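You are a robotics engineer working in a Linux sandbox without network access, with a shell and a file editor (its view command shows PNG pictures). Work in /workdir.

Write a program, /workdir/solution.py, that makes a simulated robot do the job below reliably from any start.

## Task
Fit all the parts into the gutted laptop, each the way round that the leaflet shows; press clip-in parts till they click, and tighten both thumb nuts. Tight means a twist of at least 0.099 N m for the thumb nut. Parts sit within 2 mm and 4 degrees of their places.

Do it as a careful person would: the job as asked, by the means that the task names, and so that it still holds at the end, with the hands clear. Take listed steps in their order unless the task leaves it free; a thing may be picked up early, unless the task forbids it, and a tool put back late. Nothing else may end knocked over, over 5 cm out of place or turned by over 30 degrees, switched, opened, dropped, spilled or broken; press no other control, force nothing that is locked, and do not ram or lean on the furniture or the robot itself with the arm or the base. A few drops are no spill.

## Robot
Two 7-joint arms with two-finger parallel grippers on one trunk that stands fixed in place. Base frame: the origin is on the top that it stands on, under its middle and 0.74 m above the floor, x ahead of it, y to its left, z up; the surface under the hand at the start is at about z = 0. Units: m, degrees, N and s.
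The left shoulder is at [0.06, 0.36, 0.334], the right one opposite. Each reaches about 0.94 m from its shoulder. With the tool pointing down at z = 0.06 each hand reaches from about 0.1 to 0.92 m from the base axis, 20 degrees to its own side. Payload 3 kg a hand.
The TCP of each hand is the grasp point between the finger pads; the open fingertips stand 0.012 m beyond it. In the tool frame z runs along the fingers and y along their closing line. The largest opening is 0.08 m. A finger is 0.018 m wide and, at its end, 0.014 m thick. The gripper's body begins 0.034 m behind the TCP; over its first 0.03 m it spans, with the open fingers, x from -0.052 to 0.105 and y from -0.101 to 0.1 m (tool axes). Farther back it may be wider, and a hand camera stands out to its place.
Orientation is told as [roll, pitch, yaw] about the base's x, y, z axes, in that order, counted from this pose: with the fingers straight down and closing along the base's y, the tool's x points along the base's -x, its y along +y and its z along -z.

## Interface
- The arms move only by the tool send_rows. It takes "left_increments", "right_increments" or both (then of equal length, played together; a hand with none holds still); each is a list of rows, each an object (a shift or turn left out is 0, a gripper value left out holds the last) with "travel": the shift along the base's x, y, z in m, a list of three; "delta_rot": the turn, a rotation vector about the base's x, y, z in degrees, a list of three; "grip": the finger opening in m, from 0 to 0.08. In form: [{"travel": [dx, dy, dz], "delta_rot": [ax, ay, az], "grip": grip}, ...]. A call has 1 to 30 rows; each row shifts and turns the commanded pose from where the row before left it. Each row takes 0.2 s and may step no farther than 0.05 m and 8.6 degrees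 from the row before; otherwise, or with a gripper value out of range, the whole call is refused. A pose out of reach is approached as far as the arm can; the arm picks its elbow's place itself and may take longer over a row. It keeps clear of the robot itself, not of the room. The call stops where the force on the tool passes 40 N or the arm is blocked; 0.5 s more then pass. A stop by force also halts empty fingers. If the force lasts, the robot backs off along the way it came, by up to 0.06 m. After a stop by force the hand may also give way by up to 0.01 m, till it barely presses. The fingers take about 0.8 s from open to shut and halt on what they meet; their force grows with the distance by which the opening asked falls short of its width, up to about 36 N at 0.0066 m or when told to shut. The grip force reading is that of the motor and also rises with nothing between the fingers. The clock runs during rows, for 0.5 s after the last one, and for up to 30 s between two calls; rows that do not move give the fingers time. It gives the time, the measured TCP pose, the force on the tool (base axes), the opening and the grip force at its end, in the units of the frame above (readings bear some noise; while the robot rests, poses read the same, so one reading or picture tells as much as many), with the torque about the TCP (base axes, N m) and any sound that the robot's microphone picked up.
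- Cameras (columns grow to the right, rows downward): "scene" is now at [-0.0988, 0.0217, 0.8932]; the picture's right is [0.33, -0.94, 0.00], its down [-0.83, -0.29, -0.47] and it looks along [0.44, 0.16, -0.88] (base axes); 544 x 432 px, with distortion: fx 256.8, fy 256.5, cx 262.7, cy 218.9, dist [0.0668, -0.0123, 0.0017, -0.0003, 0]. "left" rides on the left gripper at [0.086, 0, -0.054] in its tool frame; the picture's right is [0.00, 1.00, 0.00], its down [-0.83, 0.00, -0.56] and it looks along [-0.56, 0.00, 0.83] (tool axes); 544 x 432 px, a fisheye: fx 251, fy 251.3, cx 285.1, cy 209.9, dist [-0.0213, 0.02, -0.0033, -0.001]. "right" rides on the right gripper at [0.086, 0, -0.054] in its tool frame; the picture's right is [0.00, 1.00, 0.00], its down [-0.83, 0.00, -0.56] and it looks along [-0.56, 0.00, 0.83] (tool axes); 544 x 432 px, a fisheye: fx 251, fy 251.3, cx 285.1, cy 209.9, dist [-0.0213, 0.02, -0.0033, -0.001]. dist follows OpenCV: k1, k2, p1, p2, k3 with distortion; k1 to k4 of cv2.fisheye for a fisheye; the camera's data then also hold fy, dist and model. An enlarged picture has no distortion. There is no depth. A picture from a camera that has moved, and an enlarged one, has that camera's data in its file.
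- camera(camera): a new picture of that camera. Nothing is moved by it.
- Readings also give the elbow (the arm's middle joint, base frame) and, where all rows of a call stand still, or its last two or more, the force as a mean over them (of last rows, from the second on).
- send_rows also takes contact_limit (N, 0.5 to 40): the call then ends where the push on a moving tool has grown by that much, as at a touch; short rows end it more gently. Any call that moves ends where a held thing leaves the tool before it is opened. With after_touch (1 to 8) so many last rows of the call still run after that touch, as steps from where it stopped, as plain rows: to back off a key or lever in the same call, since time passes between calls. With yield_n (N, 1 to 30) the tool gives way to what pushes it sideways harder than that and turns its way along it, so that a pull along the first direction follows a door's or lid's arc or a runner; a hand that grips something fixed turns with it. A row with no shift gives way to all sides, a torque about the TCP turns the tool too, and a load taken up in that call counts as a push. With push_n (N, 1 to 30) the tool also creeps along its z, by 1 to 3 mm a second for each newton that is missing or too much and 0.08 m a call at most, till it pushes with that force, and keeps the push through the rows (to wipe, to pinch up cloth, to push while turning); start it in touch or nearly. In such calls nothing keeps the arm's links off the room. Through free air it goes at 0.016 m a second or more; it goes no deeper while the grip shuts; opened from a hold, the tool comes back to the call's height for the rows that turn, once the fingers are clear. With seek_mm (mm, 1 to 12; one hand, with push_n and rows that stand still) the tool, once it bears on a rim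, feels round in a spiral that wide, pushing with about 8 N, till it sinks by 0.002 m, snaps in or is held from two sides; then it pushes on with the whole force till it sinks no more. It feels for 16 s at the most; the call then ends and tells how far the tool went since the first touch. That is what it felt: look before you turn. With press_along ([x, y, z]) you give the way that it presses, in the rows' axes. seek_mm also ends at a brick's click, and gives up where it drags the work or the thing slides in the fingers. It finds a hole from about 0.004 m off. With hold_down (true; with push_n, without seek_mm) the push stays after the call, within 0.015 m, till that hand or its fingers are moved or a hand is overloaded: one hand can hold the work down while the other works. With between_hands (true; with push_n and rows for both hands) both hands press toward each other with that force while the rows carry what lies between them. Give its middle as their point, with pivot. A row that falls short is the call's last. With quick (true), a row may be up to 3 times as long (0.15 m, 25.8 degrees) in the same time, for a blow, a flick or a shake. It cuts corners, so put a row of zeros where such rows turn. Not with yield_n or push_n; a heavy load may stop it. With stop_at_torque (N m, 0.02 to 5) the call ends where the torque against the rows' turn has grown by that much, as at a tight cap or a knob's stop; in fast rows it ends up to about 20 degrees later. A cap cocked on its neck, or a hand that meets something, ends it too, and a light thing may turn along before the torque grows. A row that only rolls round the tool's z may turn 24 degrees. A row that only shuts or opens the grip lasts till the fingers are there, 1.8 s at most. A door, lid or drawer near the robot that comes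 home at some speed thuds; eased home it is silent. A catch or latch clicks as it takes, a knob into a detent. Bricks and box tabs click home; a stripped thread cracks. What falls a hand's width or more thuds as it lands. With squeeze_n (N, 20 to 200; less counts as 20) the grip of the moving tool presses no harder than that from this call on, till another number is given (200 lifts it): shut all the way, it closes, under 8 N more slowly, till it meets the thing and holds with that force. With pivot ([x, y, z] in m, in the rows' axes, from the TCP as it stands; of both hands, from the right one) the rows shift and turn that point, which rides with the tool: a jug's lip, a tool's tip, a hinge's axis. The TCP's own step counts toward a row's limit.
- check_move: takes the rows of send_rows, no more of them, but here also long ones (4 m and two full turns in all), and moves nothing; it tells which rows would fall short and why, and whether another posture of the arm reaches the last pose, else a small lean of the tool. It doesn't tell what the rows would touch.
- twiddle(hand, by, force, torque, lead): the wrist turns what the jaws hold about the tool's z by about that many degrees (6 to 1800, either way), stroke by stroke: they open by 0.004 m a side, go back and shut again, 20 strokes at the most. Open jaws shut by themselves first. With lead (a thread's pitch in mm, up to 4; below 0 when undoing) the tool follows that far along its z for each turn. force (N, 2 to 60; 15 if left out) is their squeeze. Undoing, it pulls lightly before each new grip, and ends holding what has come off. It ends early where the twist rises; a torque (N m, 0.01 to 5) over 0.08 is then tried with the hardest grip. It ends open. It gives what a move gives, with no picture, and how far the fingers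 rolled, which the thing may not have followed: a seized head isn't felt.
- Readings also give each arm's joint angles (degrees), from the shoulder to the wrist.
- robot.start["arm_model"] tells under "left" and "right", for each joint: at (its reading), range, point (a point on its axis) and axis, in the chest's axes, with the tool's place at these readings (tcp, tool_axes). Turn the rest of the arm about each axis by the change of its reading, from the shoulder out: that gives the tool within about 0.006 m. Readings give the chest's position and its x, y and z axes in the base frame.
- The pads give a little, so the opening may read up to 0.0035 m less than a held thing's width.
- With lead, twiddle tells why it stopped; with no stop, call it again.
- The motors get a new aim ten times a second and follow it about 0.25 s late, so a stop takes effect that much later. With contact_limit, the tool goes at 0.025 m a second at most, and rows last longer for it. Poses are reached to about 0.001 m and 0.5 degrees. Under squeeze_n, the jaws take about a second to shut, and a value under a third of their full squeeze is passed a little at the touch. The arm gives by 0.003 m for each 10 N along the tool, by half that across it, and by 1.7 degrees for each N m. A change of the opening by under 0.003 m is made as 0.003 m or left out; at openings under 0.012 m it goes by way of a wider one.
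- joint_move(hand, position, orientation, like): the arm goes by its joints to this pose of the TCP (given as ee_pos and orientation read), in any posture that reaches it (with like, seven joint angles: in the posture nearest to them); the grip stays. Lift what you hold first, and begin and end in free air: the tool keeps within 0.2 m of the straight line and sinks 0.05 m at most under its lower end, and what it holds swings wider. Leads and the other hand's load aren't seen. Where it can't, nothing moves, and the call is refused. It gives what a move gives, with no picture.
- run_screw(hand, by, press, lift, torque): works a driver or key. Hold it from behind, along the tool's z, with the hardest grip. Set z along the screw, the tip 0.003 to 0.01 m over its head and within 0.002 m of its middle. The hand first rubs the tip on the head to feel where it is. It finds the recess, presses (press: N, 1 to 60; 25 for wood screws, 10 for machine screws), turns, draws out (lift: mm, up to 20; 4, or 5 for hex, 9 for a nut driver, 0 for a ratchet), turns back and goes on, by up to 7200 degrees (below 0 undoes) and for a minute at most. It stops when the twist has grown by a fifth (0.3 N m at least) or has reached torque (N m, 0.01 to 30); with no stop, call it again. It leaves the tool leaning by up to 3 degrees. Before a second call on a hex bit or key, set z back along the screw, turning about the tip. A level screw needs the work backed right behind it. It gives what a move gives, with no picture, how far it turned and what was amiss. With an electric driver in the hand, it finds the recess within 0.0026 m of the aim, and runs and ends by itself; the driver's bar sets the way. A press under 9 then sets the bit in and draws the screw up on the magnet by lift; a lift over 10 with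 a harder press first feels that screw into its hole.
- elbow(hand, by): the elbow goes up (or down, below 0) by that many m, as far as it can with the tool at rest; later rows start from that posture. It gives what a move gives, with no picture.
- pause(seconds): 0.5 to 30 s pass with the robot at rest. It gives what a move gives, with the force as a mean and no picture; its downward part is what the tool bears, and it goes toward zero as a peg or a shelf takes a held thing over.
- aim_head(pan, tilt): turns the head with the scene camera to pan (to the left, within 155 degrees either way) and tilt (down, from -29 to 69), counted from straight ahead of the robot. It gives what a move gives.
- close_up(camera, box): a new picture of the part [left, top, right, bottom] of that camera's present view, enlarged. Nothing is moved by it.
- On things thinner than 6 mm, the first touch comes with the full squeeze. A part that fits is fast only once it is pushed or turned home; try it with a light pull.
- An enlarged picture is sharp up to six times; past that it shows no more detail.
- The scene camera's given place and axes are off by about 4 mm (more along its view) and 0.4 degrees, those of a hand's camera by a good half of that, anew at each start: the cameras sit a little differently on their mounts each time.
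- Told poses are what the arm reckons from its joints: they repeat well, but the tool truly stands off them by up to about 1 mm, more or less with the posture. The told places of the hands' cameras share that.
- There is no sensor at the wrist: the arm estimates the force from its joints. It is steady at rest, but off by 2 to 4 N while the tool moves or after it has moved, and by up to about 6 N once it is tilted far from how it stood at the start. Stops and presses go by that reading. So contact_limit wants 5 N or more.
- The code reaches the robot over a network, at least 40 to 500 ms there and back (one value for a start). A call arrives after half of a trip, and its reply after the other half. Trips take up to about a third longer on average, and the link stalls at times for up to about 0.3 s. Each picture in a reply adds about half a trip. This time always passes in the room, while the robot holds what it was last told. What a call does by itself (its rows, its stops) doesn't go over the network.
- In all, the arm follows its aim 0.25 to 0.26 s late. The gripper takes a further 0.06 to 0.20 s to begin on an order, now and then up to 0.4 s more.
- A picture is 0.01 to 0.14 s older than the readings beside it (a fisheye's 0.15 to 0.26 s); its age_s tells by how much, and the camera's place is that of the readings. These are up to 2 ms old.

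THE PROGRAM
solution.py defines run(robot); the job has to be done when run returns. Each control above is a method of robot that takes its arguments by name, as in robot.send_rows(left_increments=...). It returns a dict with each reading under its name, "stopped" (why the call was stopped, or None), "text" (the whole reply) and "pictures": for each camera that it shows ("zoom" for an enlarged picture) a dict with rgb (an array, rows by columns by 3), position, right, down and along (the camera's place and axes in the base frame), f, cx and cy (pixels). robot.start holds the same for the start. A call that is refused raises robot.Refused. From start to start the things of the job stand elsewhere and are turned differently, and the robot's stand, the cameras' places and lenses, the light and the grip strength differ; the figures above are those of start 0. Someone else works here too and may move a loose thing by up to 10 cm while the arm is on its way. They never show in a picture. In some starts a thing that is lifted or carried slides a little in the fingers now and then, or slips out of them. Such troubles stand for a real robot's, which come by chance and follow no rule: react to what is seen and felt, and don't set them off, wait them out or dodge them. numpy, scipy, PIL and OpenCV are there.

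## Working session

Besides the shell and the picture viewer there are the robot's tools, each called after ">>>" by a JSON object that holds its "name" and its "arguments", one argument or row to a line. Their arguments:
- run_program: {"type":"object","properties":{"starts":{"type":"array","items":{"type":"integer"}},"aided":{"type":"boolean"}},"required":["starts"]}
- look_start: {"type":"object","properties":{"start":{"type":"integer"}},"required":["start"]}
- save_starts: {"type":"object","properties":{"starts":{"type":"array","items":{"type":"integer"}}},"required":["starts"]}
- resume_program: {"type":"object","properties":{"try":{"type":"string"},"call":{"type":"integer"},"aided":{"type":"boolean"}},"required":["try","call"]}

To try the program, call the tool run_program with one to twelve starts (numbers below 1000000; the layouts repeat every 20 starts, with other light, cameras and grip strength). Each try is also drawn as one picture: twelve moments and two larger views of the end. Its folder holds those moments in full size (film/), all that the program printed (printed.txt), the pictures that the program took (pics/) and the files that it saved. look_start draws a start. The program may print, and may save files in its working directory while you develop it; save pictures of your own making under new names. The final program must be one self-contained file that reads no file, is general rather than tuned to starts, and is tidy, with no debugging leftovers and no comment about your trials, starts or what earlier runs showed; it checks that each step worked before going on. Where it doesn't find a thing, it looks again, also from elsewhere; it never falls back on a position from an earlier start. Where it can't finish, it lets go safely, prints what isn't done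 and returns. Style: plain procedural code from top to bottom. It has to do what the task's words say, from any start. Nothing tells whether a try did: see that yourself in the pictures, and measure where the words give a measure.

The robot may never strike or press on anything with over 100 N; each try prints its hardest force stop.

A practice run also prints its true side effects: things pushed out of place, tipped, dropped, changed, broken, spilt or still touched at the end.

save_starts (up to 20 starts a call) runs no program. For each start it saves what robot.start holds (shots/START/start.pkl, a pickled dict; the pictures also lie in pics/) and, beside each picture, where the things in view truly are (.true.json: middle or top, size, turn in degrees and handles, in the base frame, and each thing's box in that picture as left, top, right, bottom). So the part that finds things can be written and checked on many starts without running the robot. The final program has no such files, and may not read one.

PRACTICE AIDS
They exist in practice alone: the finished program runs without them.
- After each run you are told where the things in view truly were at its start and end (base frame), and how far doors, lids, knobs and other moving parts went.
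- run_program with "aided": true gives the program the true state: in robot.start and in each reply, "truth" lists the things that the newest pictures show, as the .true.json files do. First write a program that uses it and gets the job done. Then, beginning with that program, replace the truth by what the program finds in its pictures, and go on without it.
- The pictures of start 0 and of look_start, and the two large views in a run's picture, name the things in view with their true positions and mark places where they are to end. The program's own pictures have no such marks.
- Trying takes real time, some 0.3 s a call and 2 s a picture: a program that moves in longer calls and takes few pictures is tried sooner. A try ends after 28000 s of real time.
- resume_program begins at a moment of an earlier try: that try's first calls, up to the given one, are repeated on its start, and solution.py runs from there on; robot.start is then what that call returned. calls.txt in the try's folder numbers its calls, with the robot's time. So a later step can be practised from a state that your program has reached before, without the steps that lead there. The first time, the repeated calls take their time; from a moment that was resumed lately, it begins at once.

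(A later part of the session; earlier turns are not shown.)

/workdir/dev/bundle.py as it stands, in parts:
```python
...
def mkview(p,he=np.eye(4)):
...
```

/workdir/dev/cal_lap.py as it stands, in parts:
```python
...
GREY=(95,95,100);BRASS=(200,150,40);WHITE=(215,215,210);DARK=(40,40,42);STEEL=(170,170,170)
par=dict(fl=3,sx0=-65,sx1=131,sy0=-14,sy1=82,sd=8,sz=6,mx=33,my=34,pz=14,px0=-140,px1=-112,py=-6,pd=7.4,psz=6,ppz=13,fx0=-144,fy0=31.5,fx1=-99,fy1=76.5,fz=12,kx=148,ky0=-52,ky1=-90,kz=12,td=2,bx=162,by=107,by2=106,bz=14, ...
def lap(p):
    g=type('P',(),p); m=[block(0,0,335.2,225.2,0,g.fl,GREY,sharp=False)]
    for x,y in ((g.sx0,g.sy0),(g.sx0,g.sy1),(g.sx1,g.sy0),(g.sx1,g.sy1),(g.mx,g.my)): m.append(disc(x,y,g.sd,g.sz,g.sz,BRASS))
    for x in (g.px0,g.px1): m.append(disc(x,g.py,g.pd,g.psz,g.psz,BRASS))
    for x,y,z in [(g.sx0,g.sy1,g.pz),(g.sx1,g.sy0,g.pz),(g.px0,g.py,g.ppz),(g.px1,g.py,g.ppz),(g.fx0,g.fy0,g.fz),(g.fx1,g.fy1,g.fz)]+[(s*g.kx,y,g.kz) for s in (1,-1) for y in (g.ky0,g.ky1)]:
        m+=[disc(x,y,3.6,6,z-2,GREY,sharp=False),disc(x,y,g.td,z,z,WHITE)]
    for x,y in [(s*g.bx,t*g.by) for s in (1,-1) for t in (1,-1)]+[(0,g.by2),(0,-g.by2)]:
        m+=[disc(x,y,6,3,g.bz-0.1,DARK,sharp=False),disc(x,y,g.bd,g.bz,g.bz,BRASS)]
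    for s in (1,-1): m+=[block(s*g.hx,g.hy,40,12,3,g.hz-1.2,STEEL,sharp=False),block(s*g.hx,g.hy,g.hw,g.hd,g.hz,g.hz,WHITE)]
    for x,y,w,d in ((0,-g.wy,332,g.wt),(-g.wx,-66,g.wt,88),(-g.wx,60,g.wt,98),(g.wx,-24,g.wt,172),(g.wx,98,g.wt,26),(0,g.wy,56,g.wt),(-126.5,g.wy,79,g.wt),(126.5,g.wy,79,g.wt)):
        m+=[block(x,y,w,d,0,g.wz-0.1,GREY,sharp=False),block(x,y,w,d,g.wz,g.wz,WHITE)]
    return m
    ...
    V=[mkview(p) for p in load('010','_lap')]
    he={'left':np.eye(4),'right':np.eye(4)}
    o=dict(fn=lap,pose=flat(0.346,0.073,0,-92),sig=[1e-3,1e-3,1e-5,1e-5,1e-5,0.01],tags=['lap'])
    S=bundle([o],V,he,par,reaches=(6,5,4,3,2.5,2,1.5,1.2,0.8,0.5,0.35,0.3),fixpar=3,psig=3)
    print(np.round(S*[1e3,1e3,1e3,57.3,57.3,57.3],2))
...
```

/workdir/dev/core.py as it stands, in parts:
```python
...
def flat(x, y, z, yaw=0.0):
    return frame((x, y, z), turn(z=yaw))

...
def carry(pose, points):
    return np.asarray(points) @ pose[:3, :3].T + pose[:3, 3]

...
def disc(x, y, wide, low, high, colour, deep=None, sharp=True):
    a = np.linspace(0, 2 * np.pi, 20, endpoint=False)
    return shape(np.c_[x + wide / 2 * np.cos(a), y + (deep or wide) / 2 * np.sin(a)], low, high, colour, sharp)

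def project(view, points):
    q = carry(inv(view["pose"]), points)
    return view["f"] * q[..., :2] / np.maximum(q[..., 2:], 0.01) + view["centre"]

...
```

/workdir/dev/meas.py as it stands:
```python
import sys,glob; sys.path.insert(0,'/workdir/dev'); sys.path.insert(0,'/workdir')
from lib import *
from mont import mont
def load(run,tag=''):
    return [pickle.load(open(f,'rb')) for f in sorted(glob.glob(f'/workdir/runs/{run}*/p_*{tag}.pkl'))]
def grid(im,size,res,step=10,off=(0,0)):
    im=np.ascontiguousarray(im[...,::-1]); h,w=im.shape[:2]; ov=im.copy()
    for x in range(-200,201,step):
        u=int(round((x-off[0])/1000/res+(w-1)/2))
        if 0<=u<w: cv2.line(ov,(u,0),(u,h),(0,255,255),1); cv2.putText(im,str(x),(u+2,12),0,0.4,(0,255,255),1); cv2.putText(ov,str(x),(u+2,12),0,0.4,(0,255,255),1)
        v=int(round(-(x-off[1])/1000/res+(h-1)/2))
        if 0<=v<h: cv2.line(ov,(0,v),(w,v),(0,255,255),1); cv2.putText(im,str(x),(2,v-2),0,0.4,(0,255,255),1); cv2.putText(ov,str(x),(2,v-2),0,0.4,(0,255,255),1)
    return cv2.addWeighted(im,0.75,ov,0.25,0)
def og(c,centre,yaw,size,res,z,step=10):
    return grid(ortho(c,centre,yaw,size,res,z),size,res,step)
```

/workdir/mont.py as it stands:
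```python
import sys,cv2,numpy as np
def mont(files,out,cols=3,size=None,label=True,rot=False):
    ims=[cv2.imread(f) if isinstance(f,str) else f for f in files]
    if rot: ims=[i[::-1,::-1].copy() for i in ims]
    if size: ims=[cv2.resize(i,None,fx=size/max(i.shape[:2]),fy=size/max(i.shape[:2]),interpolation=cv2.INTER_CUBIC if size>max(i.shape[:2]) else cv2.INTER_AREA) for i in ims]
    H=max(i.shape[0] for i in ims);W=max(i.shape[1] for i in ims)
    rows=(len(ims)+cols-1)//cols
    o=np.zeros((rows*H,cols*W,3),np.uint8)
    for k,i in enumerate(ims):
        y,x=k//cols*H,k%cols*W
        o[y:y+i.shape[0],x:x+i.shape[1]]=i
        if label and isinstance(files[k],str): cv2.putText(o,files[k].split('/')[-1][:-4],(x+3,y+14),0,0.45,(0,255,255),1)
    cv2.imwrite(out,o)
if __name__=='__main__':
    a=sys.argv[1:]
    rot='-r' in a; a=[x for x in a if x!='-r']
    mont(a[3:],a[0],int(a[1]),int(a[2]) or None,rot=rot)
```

```bash
cd /workdir/dev; python3 - <<'EOF'
s=open('cal_lap.py').read()
s=s.replace("fl=3,sx0=-65,sx1=131,sy0=-14,sy1=82,sd=8,sz=6,mx=33,my=34,pz=14,px0=-140,px1=-112,py=-6,pd=7.4,psz=6,ppz=13,fx0=-144,fy0=31.5,fx1=-99,fy1=76.5,fz=12,kx=148,ky0=-52,ky1=-90,kz=12,td=2,bx=162,by=107,by2=106,bz=14,bd=3.4,hx=58,hy=106,hw=37.6,hd=9.6,hz=11,wz=18,wt=2.4,wx=168.8,wy=113.8",
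"fl=8,sx0=-66,sx1=130,sy0=-14,sy1=82,sd=8,sz=12.5,mx=32,my=34,pz=20,px0=-140,px1=-112,py=-5,pd=7.4,psz=10,ppz=17,fx0=-145,fy0=32,fx1=-100,fy1=77,fz=15,kx=148,ky0=-51,ky1=-89,kz=15,td=2,bx=162,by=106,by2=106,bz=16,bd=3.2,hx=57,hy=106,hw=37.6,hd=9.6,hz=16,wz=17,wt=2.5,wx=168.7,wy=113.7")
s=s.replace("he={'left':np.eye(4),'right':np.eye(4)}","import pickle; he=pickle.load(open('he12.pkl','rb'))")
s=s.replace("flat(0.346,0.073,0,-92)","flat(0.346,0.073,0,-92)@flat(0,-0.001,0)").replace("reaches=(6,5,4,3,2.5,2,1.5,1.2,0.8,0.5,0.35,0.3),fixpar=3","reaches=(2,2,1.8,1.5,1.5,1.2,0.8,0.5,0.35,0.3),fixpar=1")
s=s.replace("(0,-g.wy,332,g.wt),(-g.wx,-66,g.wt,88),(-g.wx,60,g.wt,98),(g.wx,-24,g.wt,172),(g.wx,98,g.wt,26),(0,g.wy,56,g.wt),(-126.5,g.wy,79,g.wt),(126.5,g.wy,79,g.wt)","(0,-g.wy,328,g.wt),(-g.wx,-65,g.wt,88),(-g.wx,60,g.wt,98),(g.wx,-24,g.wt,170),(g.wx,97,g.wt,24),(0,g.wy,55,g.wt),(-125,g.wy,78,g.wt),(125,g.wy,78,g.wt)")
s=s.replace("disc(x,y,3.6,6,z-2","disc(x,y,3.6,8,z-2")
open('cal_lap.py','w').write(s)
EOF
time python3 cal_lap.py
```

```text
reach 2 n 9321 med |r| mm 0.106 inl 0.64
reach 2 n 9340 med |r| mm 0.076 inl 0.82
reach 1.8 n 9302 med |r| mm 0.065 inl 0.85
reach 1.5 n 9301 med |r| mm 0.063 inl 0.85
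reach 1.5 n 9307 med |r| mm 0.063 inl 0.85
reach 1.2 n 9307 med |r| mm 0.061 inl 0.86
reach 0.8 n 9309 med |r| mm 0.055 inl 0.85
reach 0.5 n 9305 med |r| mm 0.046 inl 0.81
reach 0.35 n 9308 med |r| mm 0.038 inl 0.78
reach 0.3 n 9306 med |r| mm 0.035 inl 0.76
['lap'] [344.99  72.87   0.  ] [ -0.    -0.   -91.76]
he left [ 0.49 -0.05 -1.24] [-0.44 -0.09  0.41]
he right [ 3.3  -3.59  3.15] [ 0.09 -0.2   0.37]
stop rms [0.21 0.16 0.14] [0.062 0.053 0.031]
{'fl': 8.0, 'sx0': -66.02, 'sx1': 130.15, 'sy0': -13.91, 'sy1': 82.18, 'sd': 8.11, 'sz': 12.65, 'mx': 32.02, 'my': 34.15, 'pz': 18.14, 'px0': -140.17, 'px1': -112.11, 'py': -5.87, 'pd': 7.26, 'psz': 11.54, 'ppz': 16.43, 'fx0': -146.13, 'fy0': 31.08, 'fx1': -100.07, 'fy1': 77.15, 'fz': 16.15, 'kx': 148.12, 'ky0': -50.99, 'ky1': -89.02, 'kz': 16.09, 'td': 1.9, 'bx': 162.11, 'by': 106.09, 'by2': 106.2, 'bz': 15.94, 'bd': 3.23, 'hx': 57.05, 'hy': 105.2, 'hw': 36.56, 'hd': 8.51, 'hz': 17.59, 'wz': 17.2, 'wt': 2.56, 'wx': 168.66, 'wy': 113.62}
[[-0.01  0.26 -0.19 -0.03  0.13  0.06]
 [-0.15 -0.04  0.1   0.01 -0.04 -0.01]
 [-0.25  0.07 -0.11 -0.04 -0.07 -0.05]
 [ 0.24 -0.08 -0.05 -0.08 -0.    0.01]
 [ 0.16 -0.22  0.24  0.15 -0.02 -0.03]
 [-0.22 -0.06 -0.19  0.    0.04  0.03]
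 [-0.21  0.19  0.12  0.04 -0.02  0.02]
 [ 0.38 -0.22 -0.05 -0.04 -0.01 -0.02]
 [ 0.05  0.07  0.11 -0.   -0.01 -0.02]]
real	0m8.203s
user	0m9.562s
sys	0m0.211s
```

View /workdir/pics/a.png

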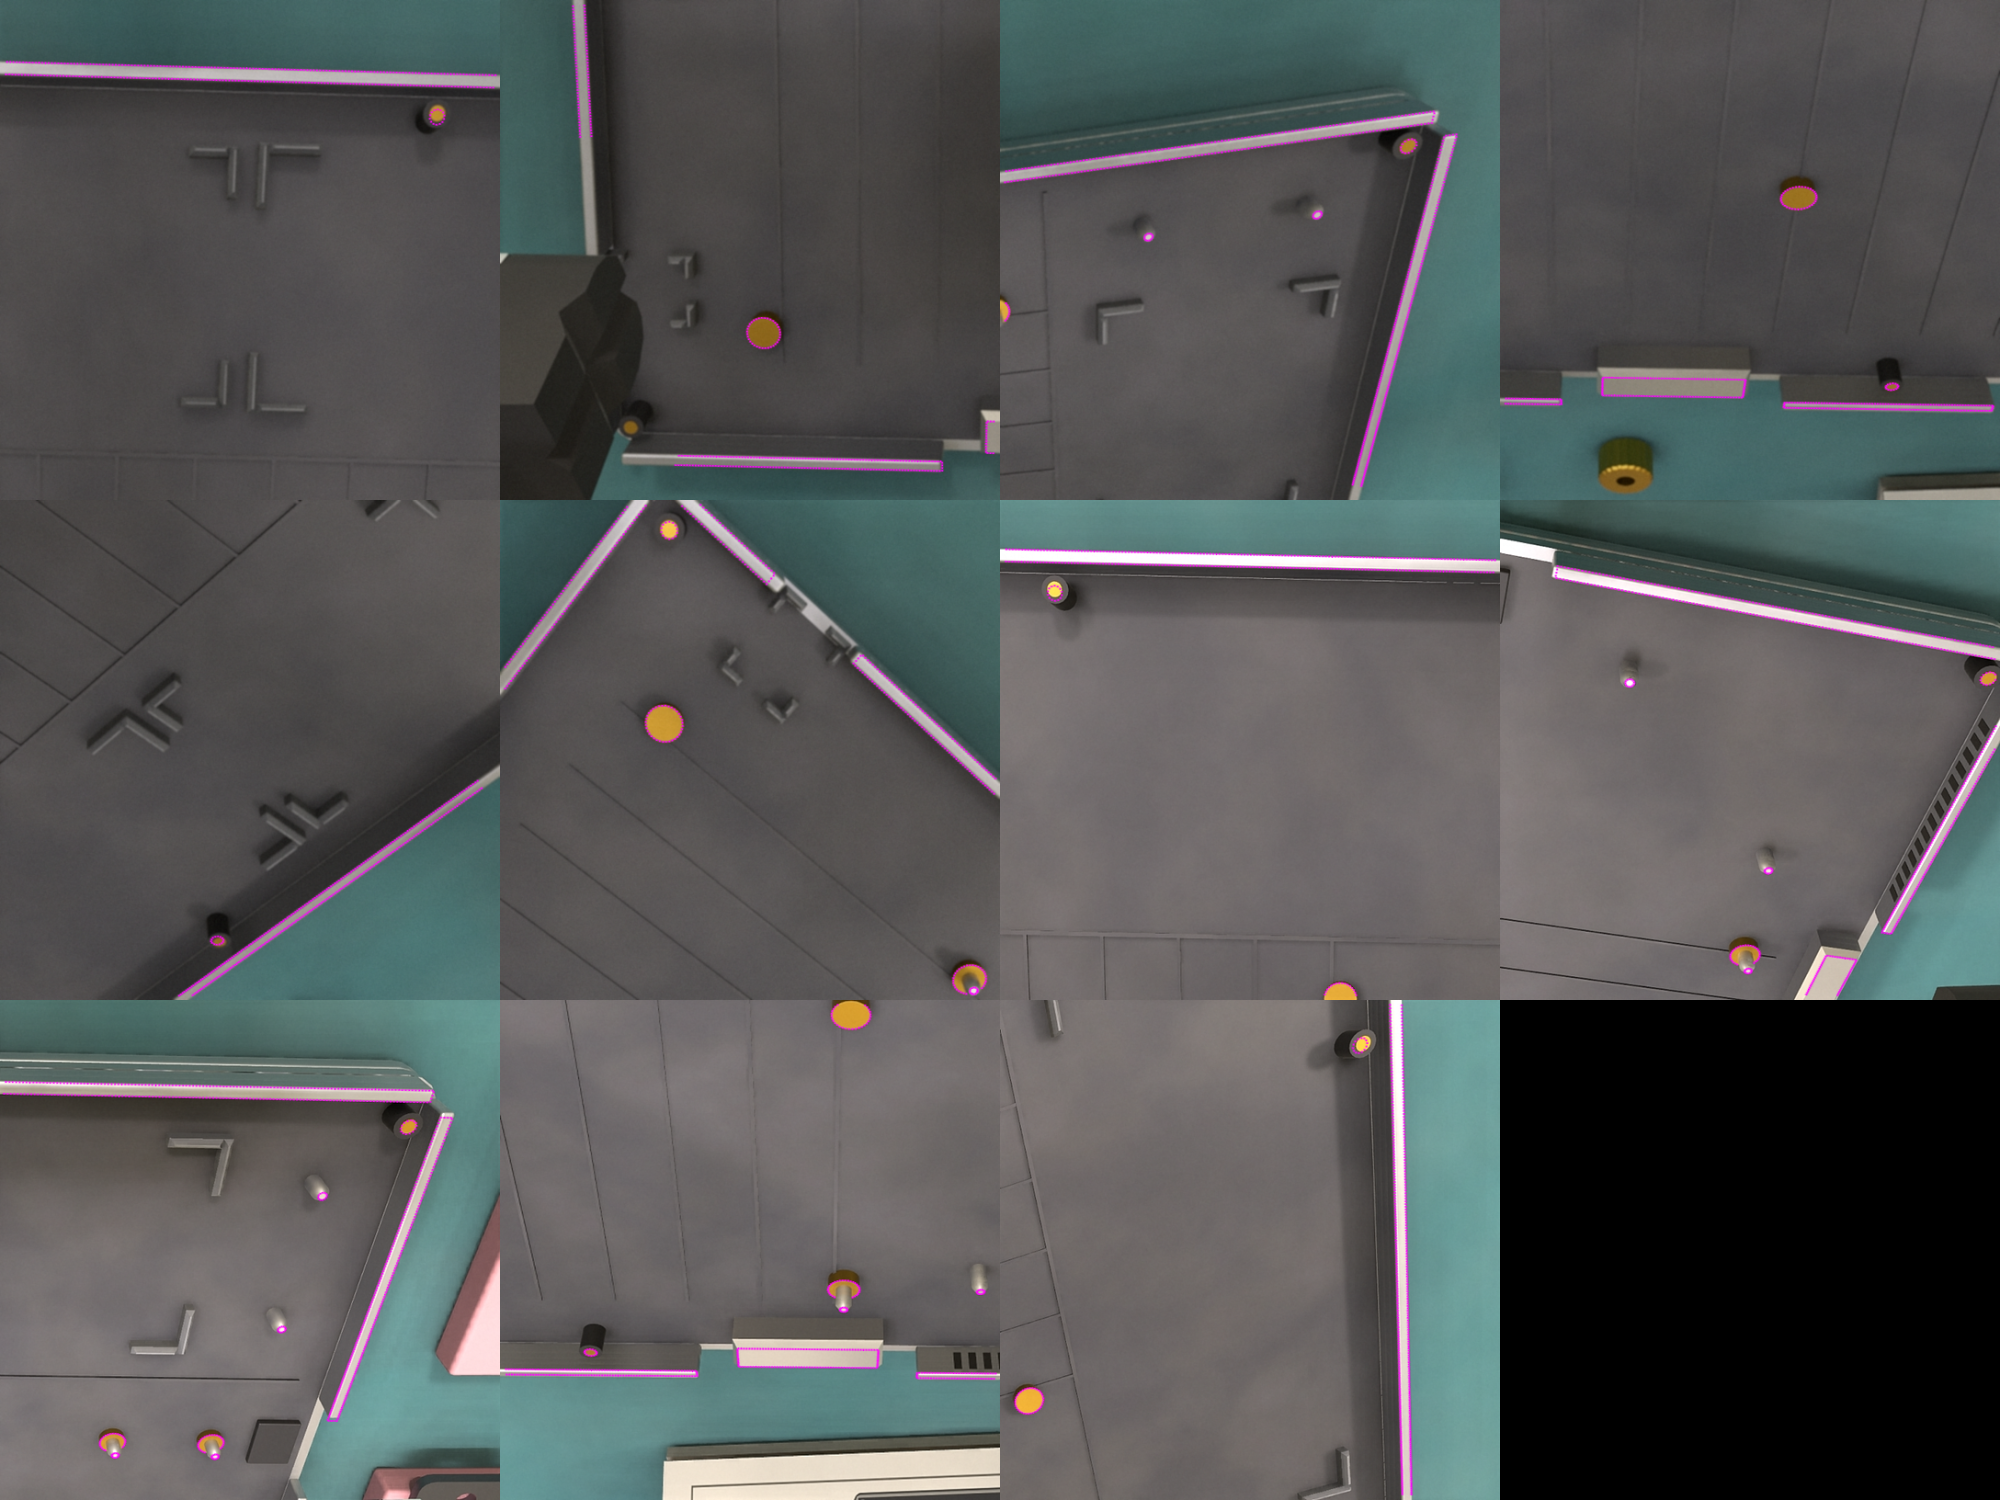

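```bash
cd /workdir/dev; python3 - <<'EOF'
from meas import *
from bundle import *
import pickle
L=[og(load('011','battery')[2],(0.60,0.145),-165,(0.2,0.12),0.0002,0.008,10),og(load('011','sink')[0],(0.376,0.605),-77,(0.15,0.11),0.00018,0.012,10)]
par,he,pose,vp=pickle.load(open('lap.pkl','rb'))
V=[mkview(p) for p in load('010','_lap')]
def oo(j,cx,cy,size,res,z,step=5):
    v=dict(V[j],pose=vp[j]); w,h=int(size[0]/res),int(size[1]/res)
    u,t=np.meshgrid((np.arange(w)-(w-1)/2)*res+cx/1e3,-(np.arange(h)-(h-1)/2)*res+cy/1e3)
    uv=project(v,carry(pose,np.dstack([u,t,np.full(u.shape,z)]))).astype(np.float32)
    im=cv2.remap(v['rgb'],uv[...,0],uv[...,1],cv2.INTER_CUBIC); im=np.clip(im*1.6,0,255).astype(np.uint8)
    return grid(im,size,res,step,(cx,cy))
mont(L,'../pics/a.png',2)
S=(0.03,0.03)
mont([oo(0,40,-45,S,6e-5,0.013),oo(0,40,-97,S,6e-5,0.013),oo(2,122,-45,S,6e-5,0.013),oo(2,122,-97,S,6e-5,0.013),oo(16,-122,-45,S,6e-5,0.013),oo(16,-122,-97,S,6e-5,0.013),oo(15,158,72,S,6e-5,0.013),oo(7,158,72,S,6e-5,0.013)],'../pics/b.png',4)
EOF
```

```text
(no output)
```

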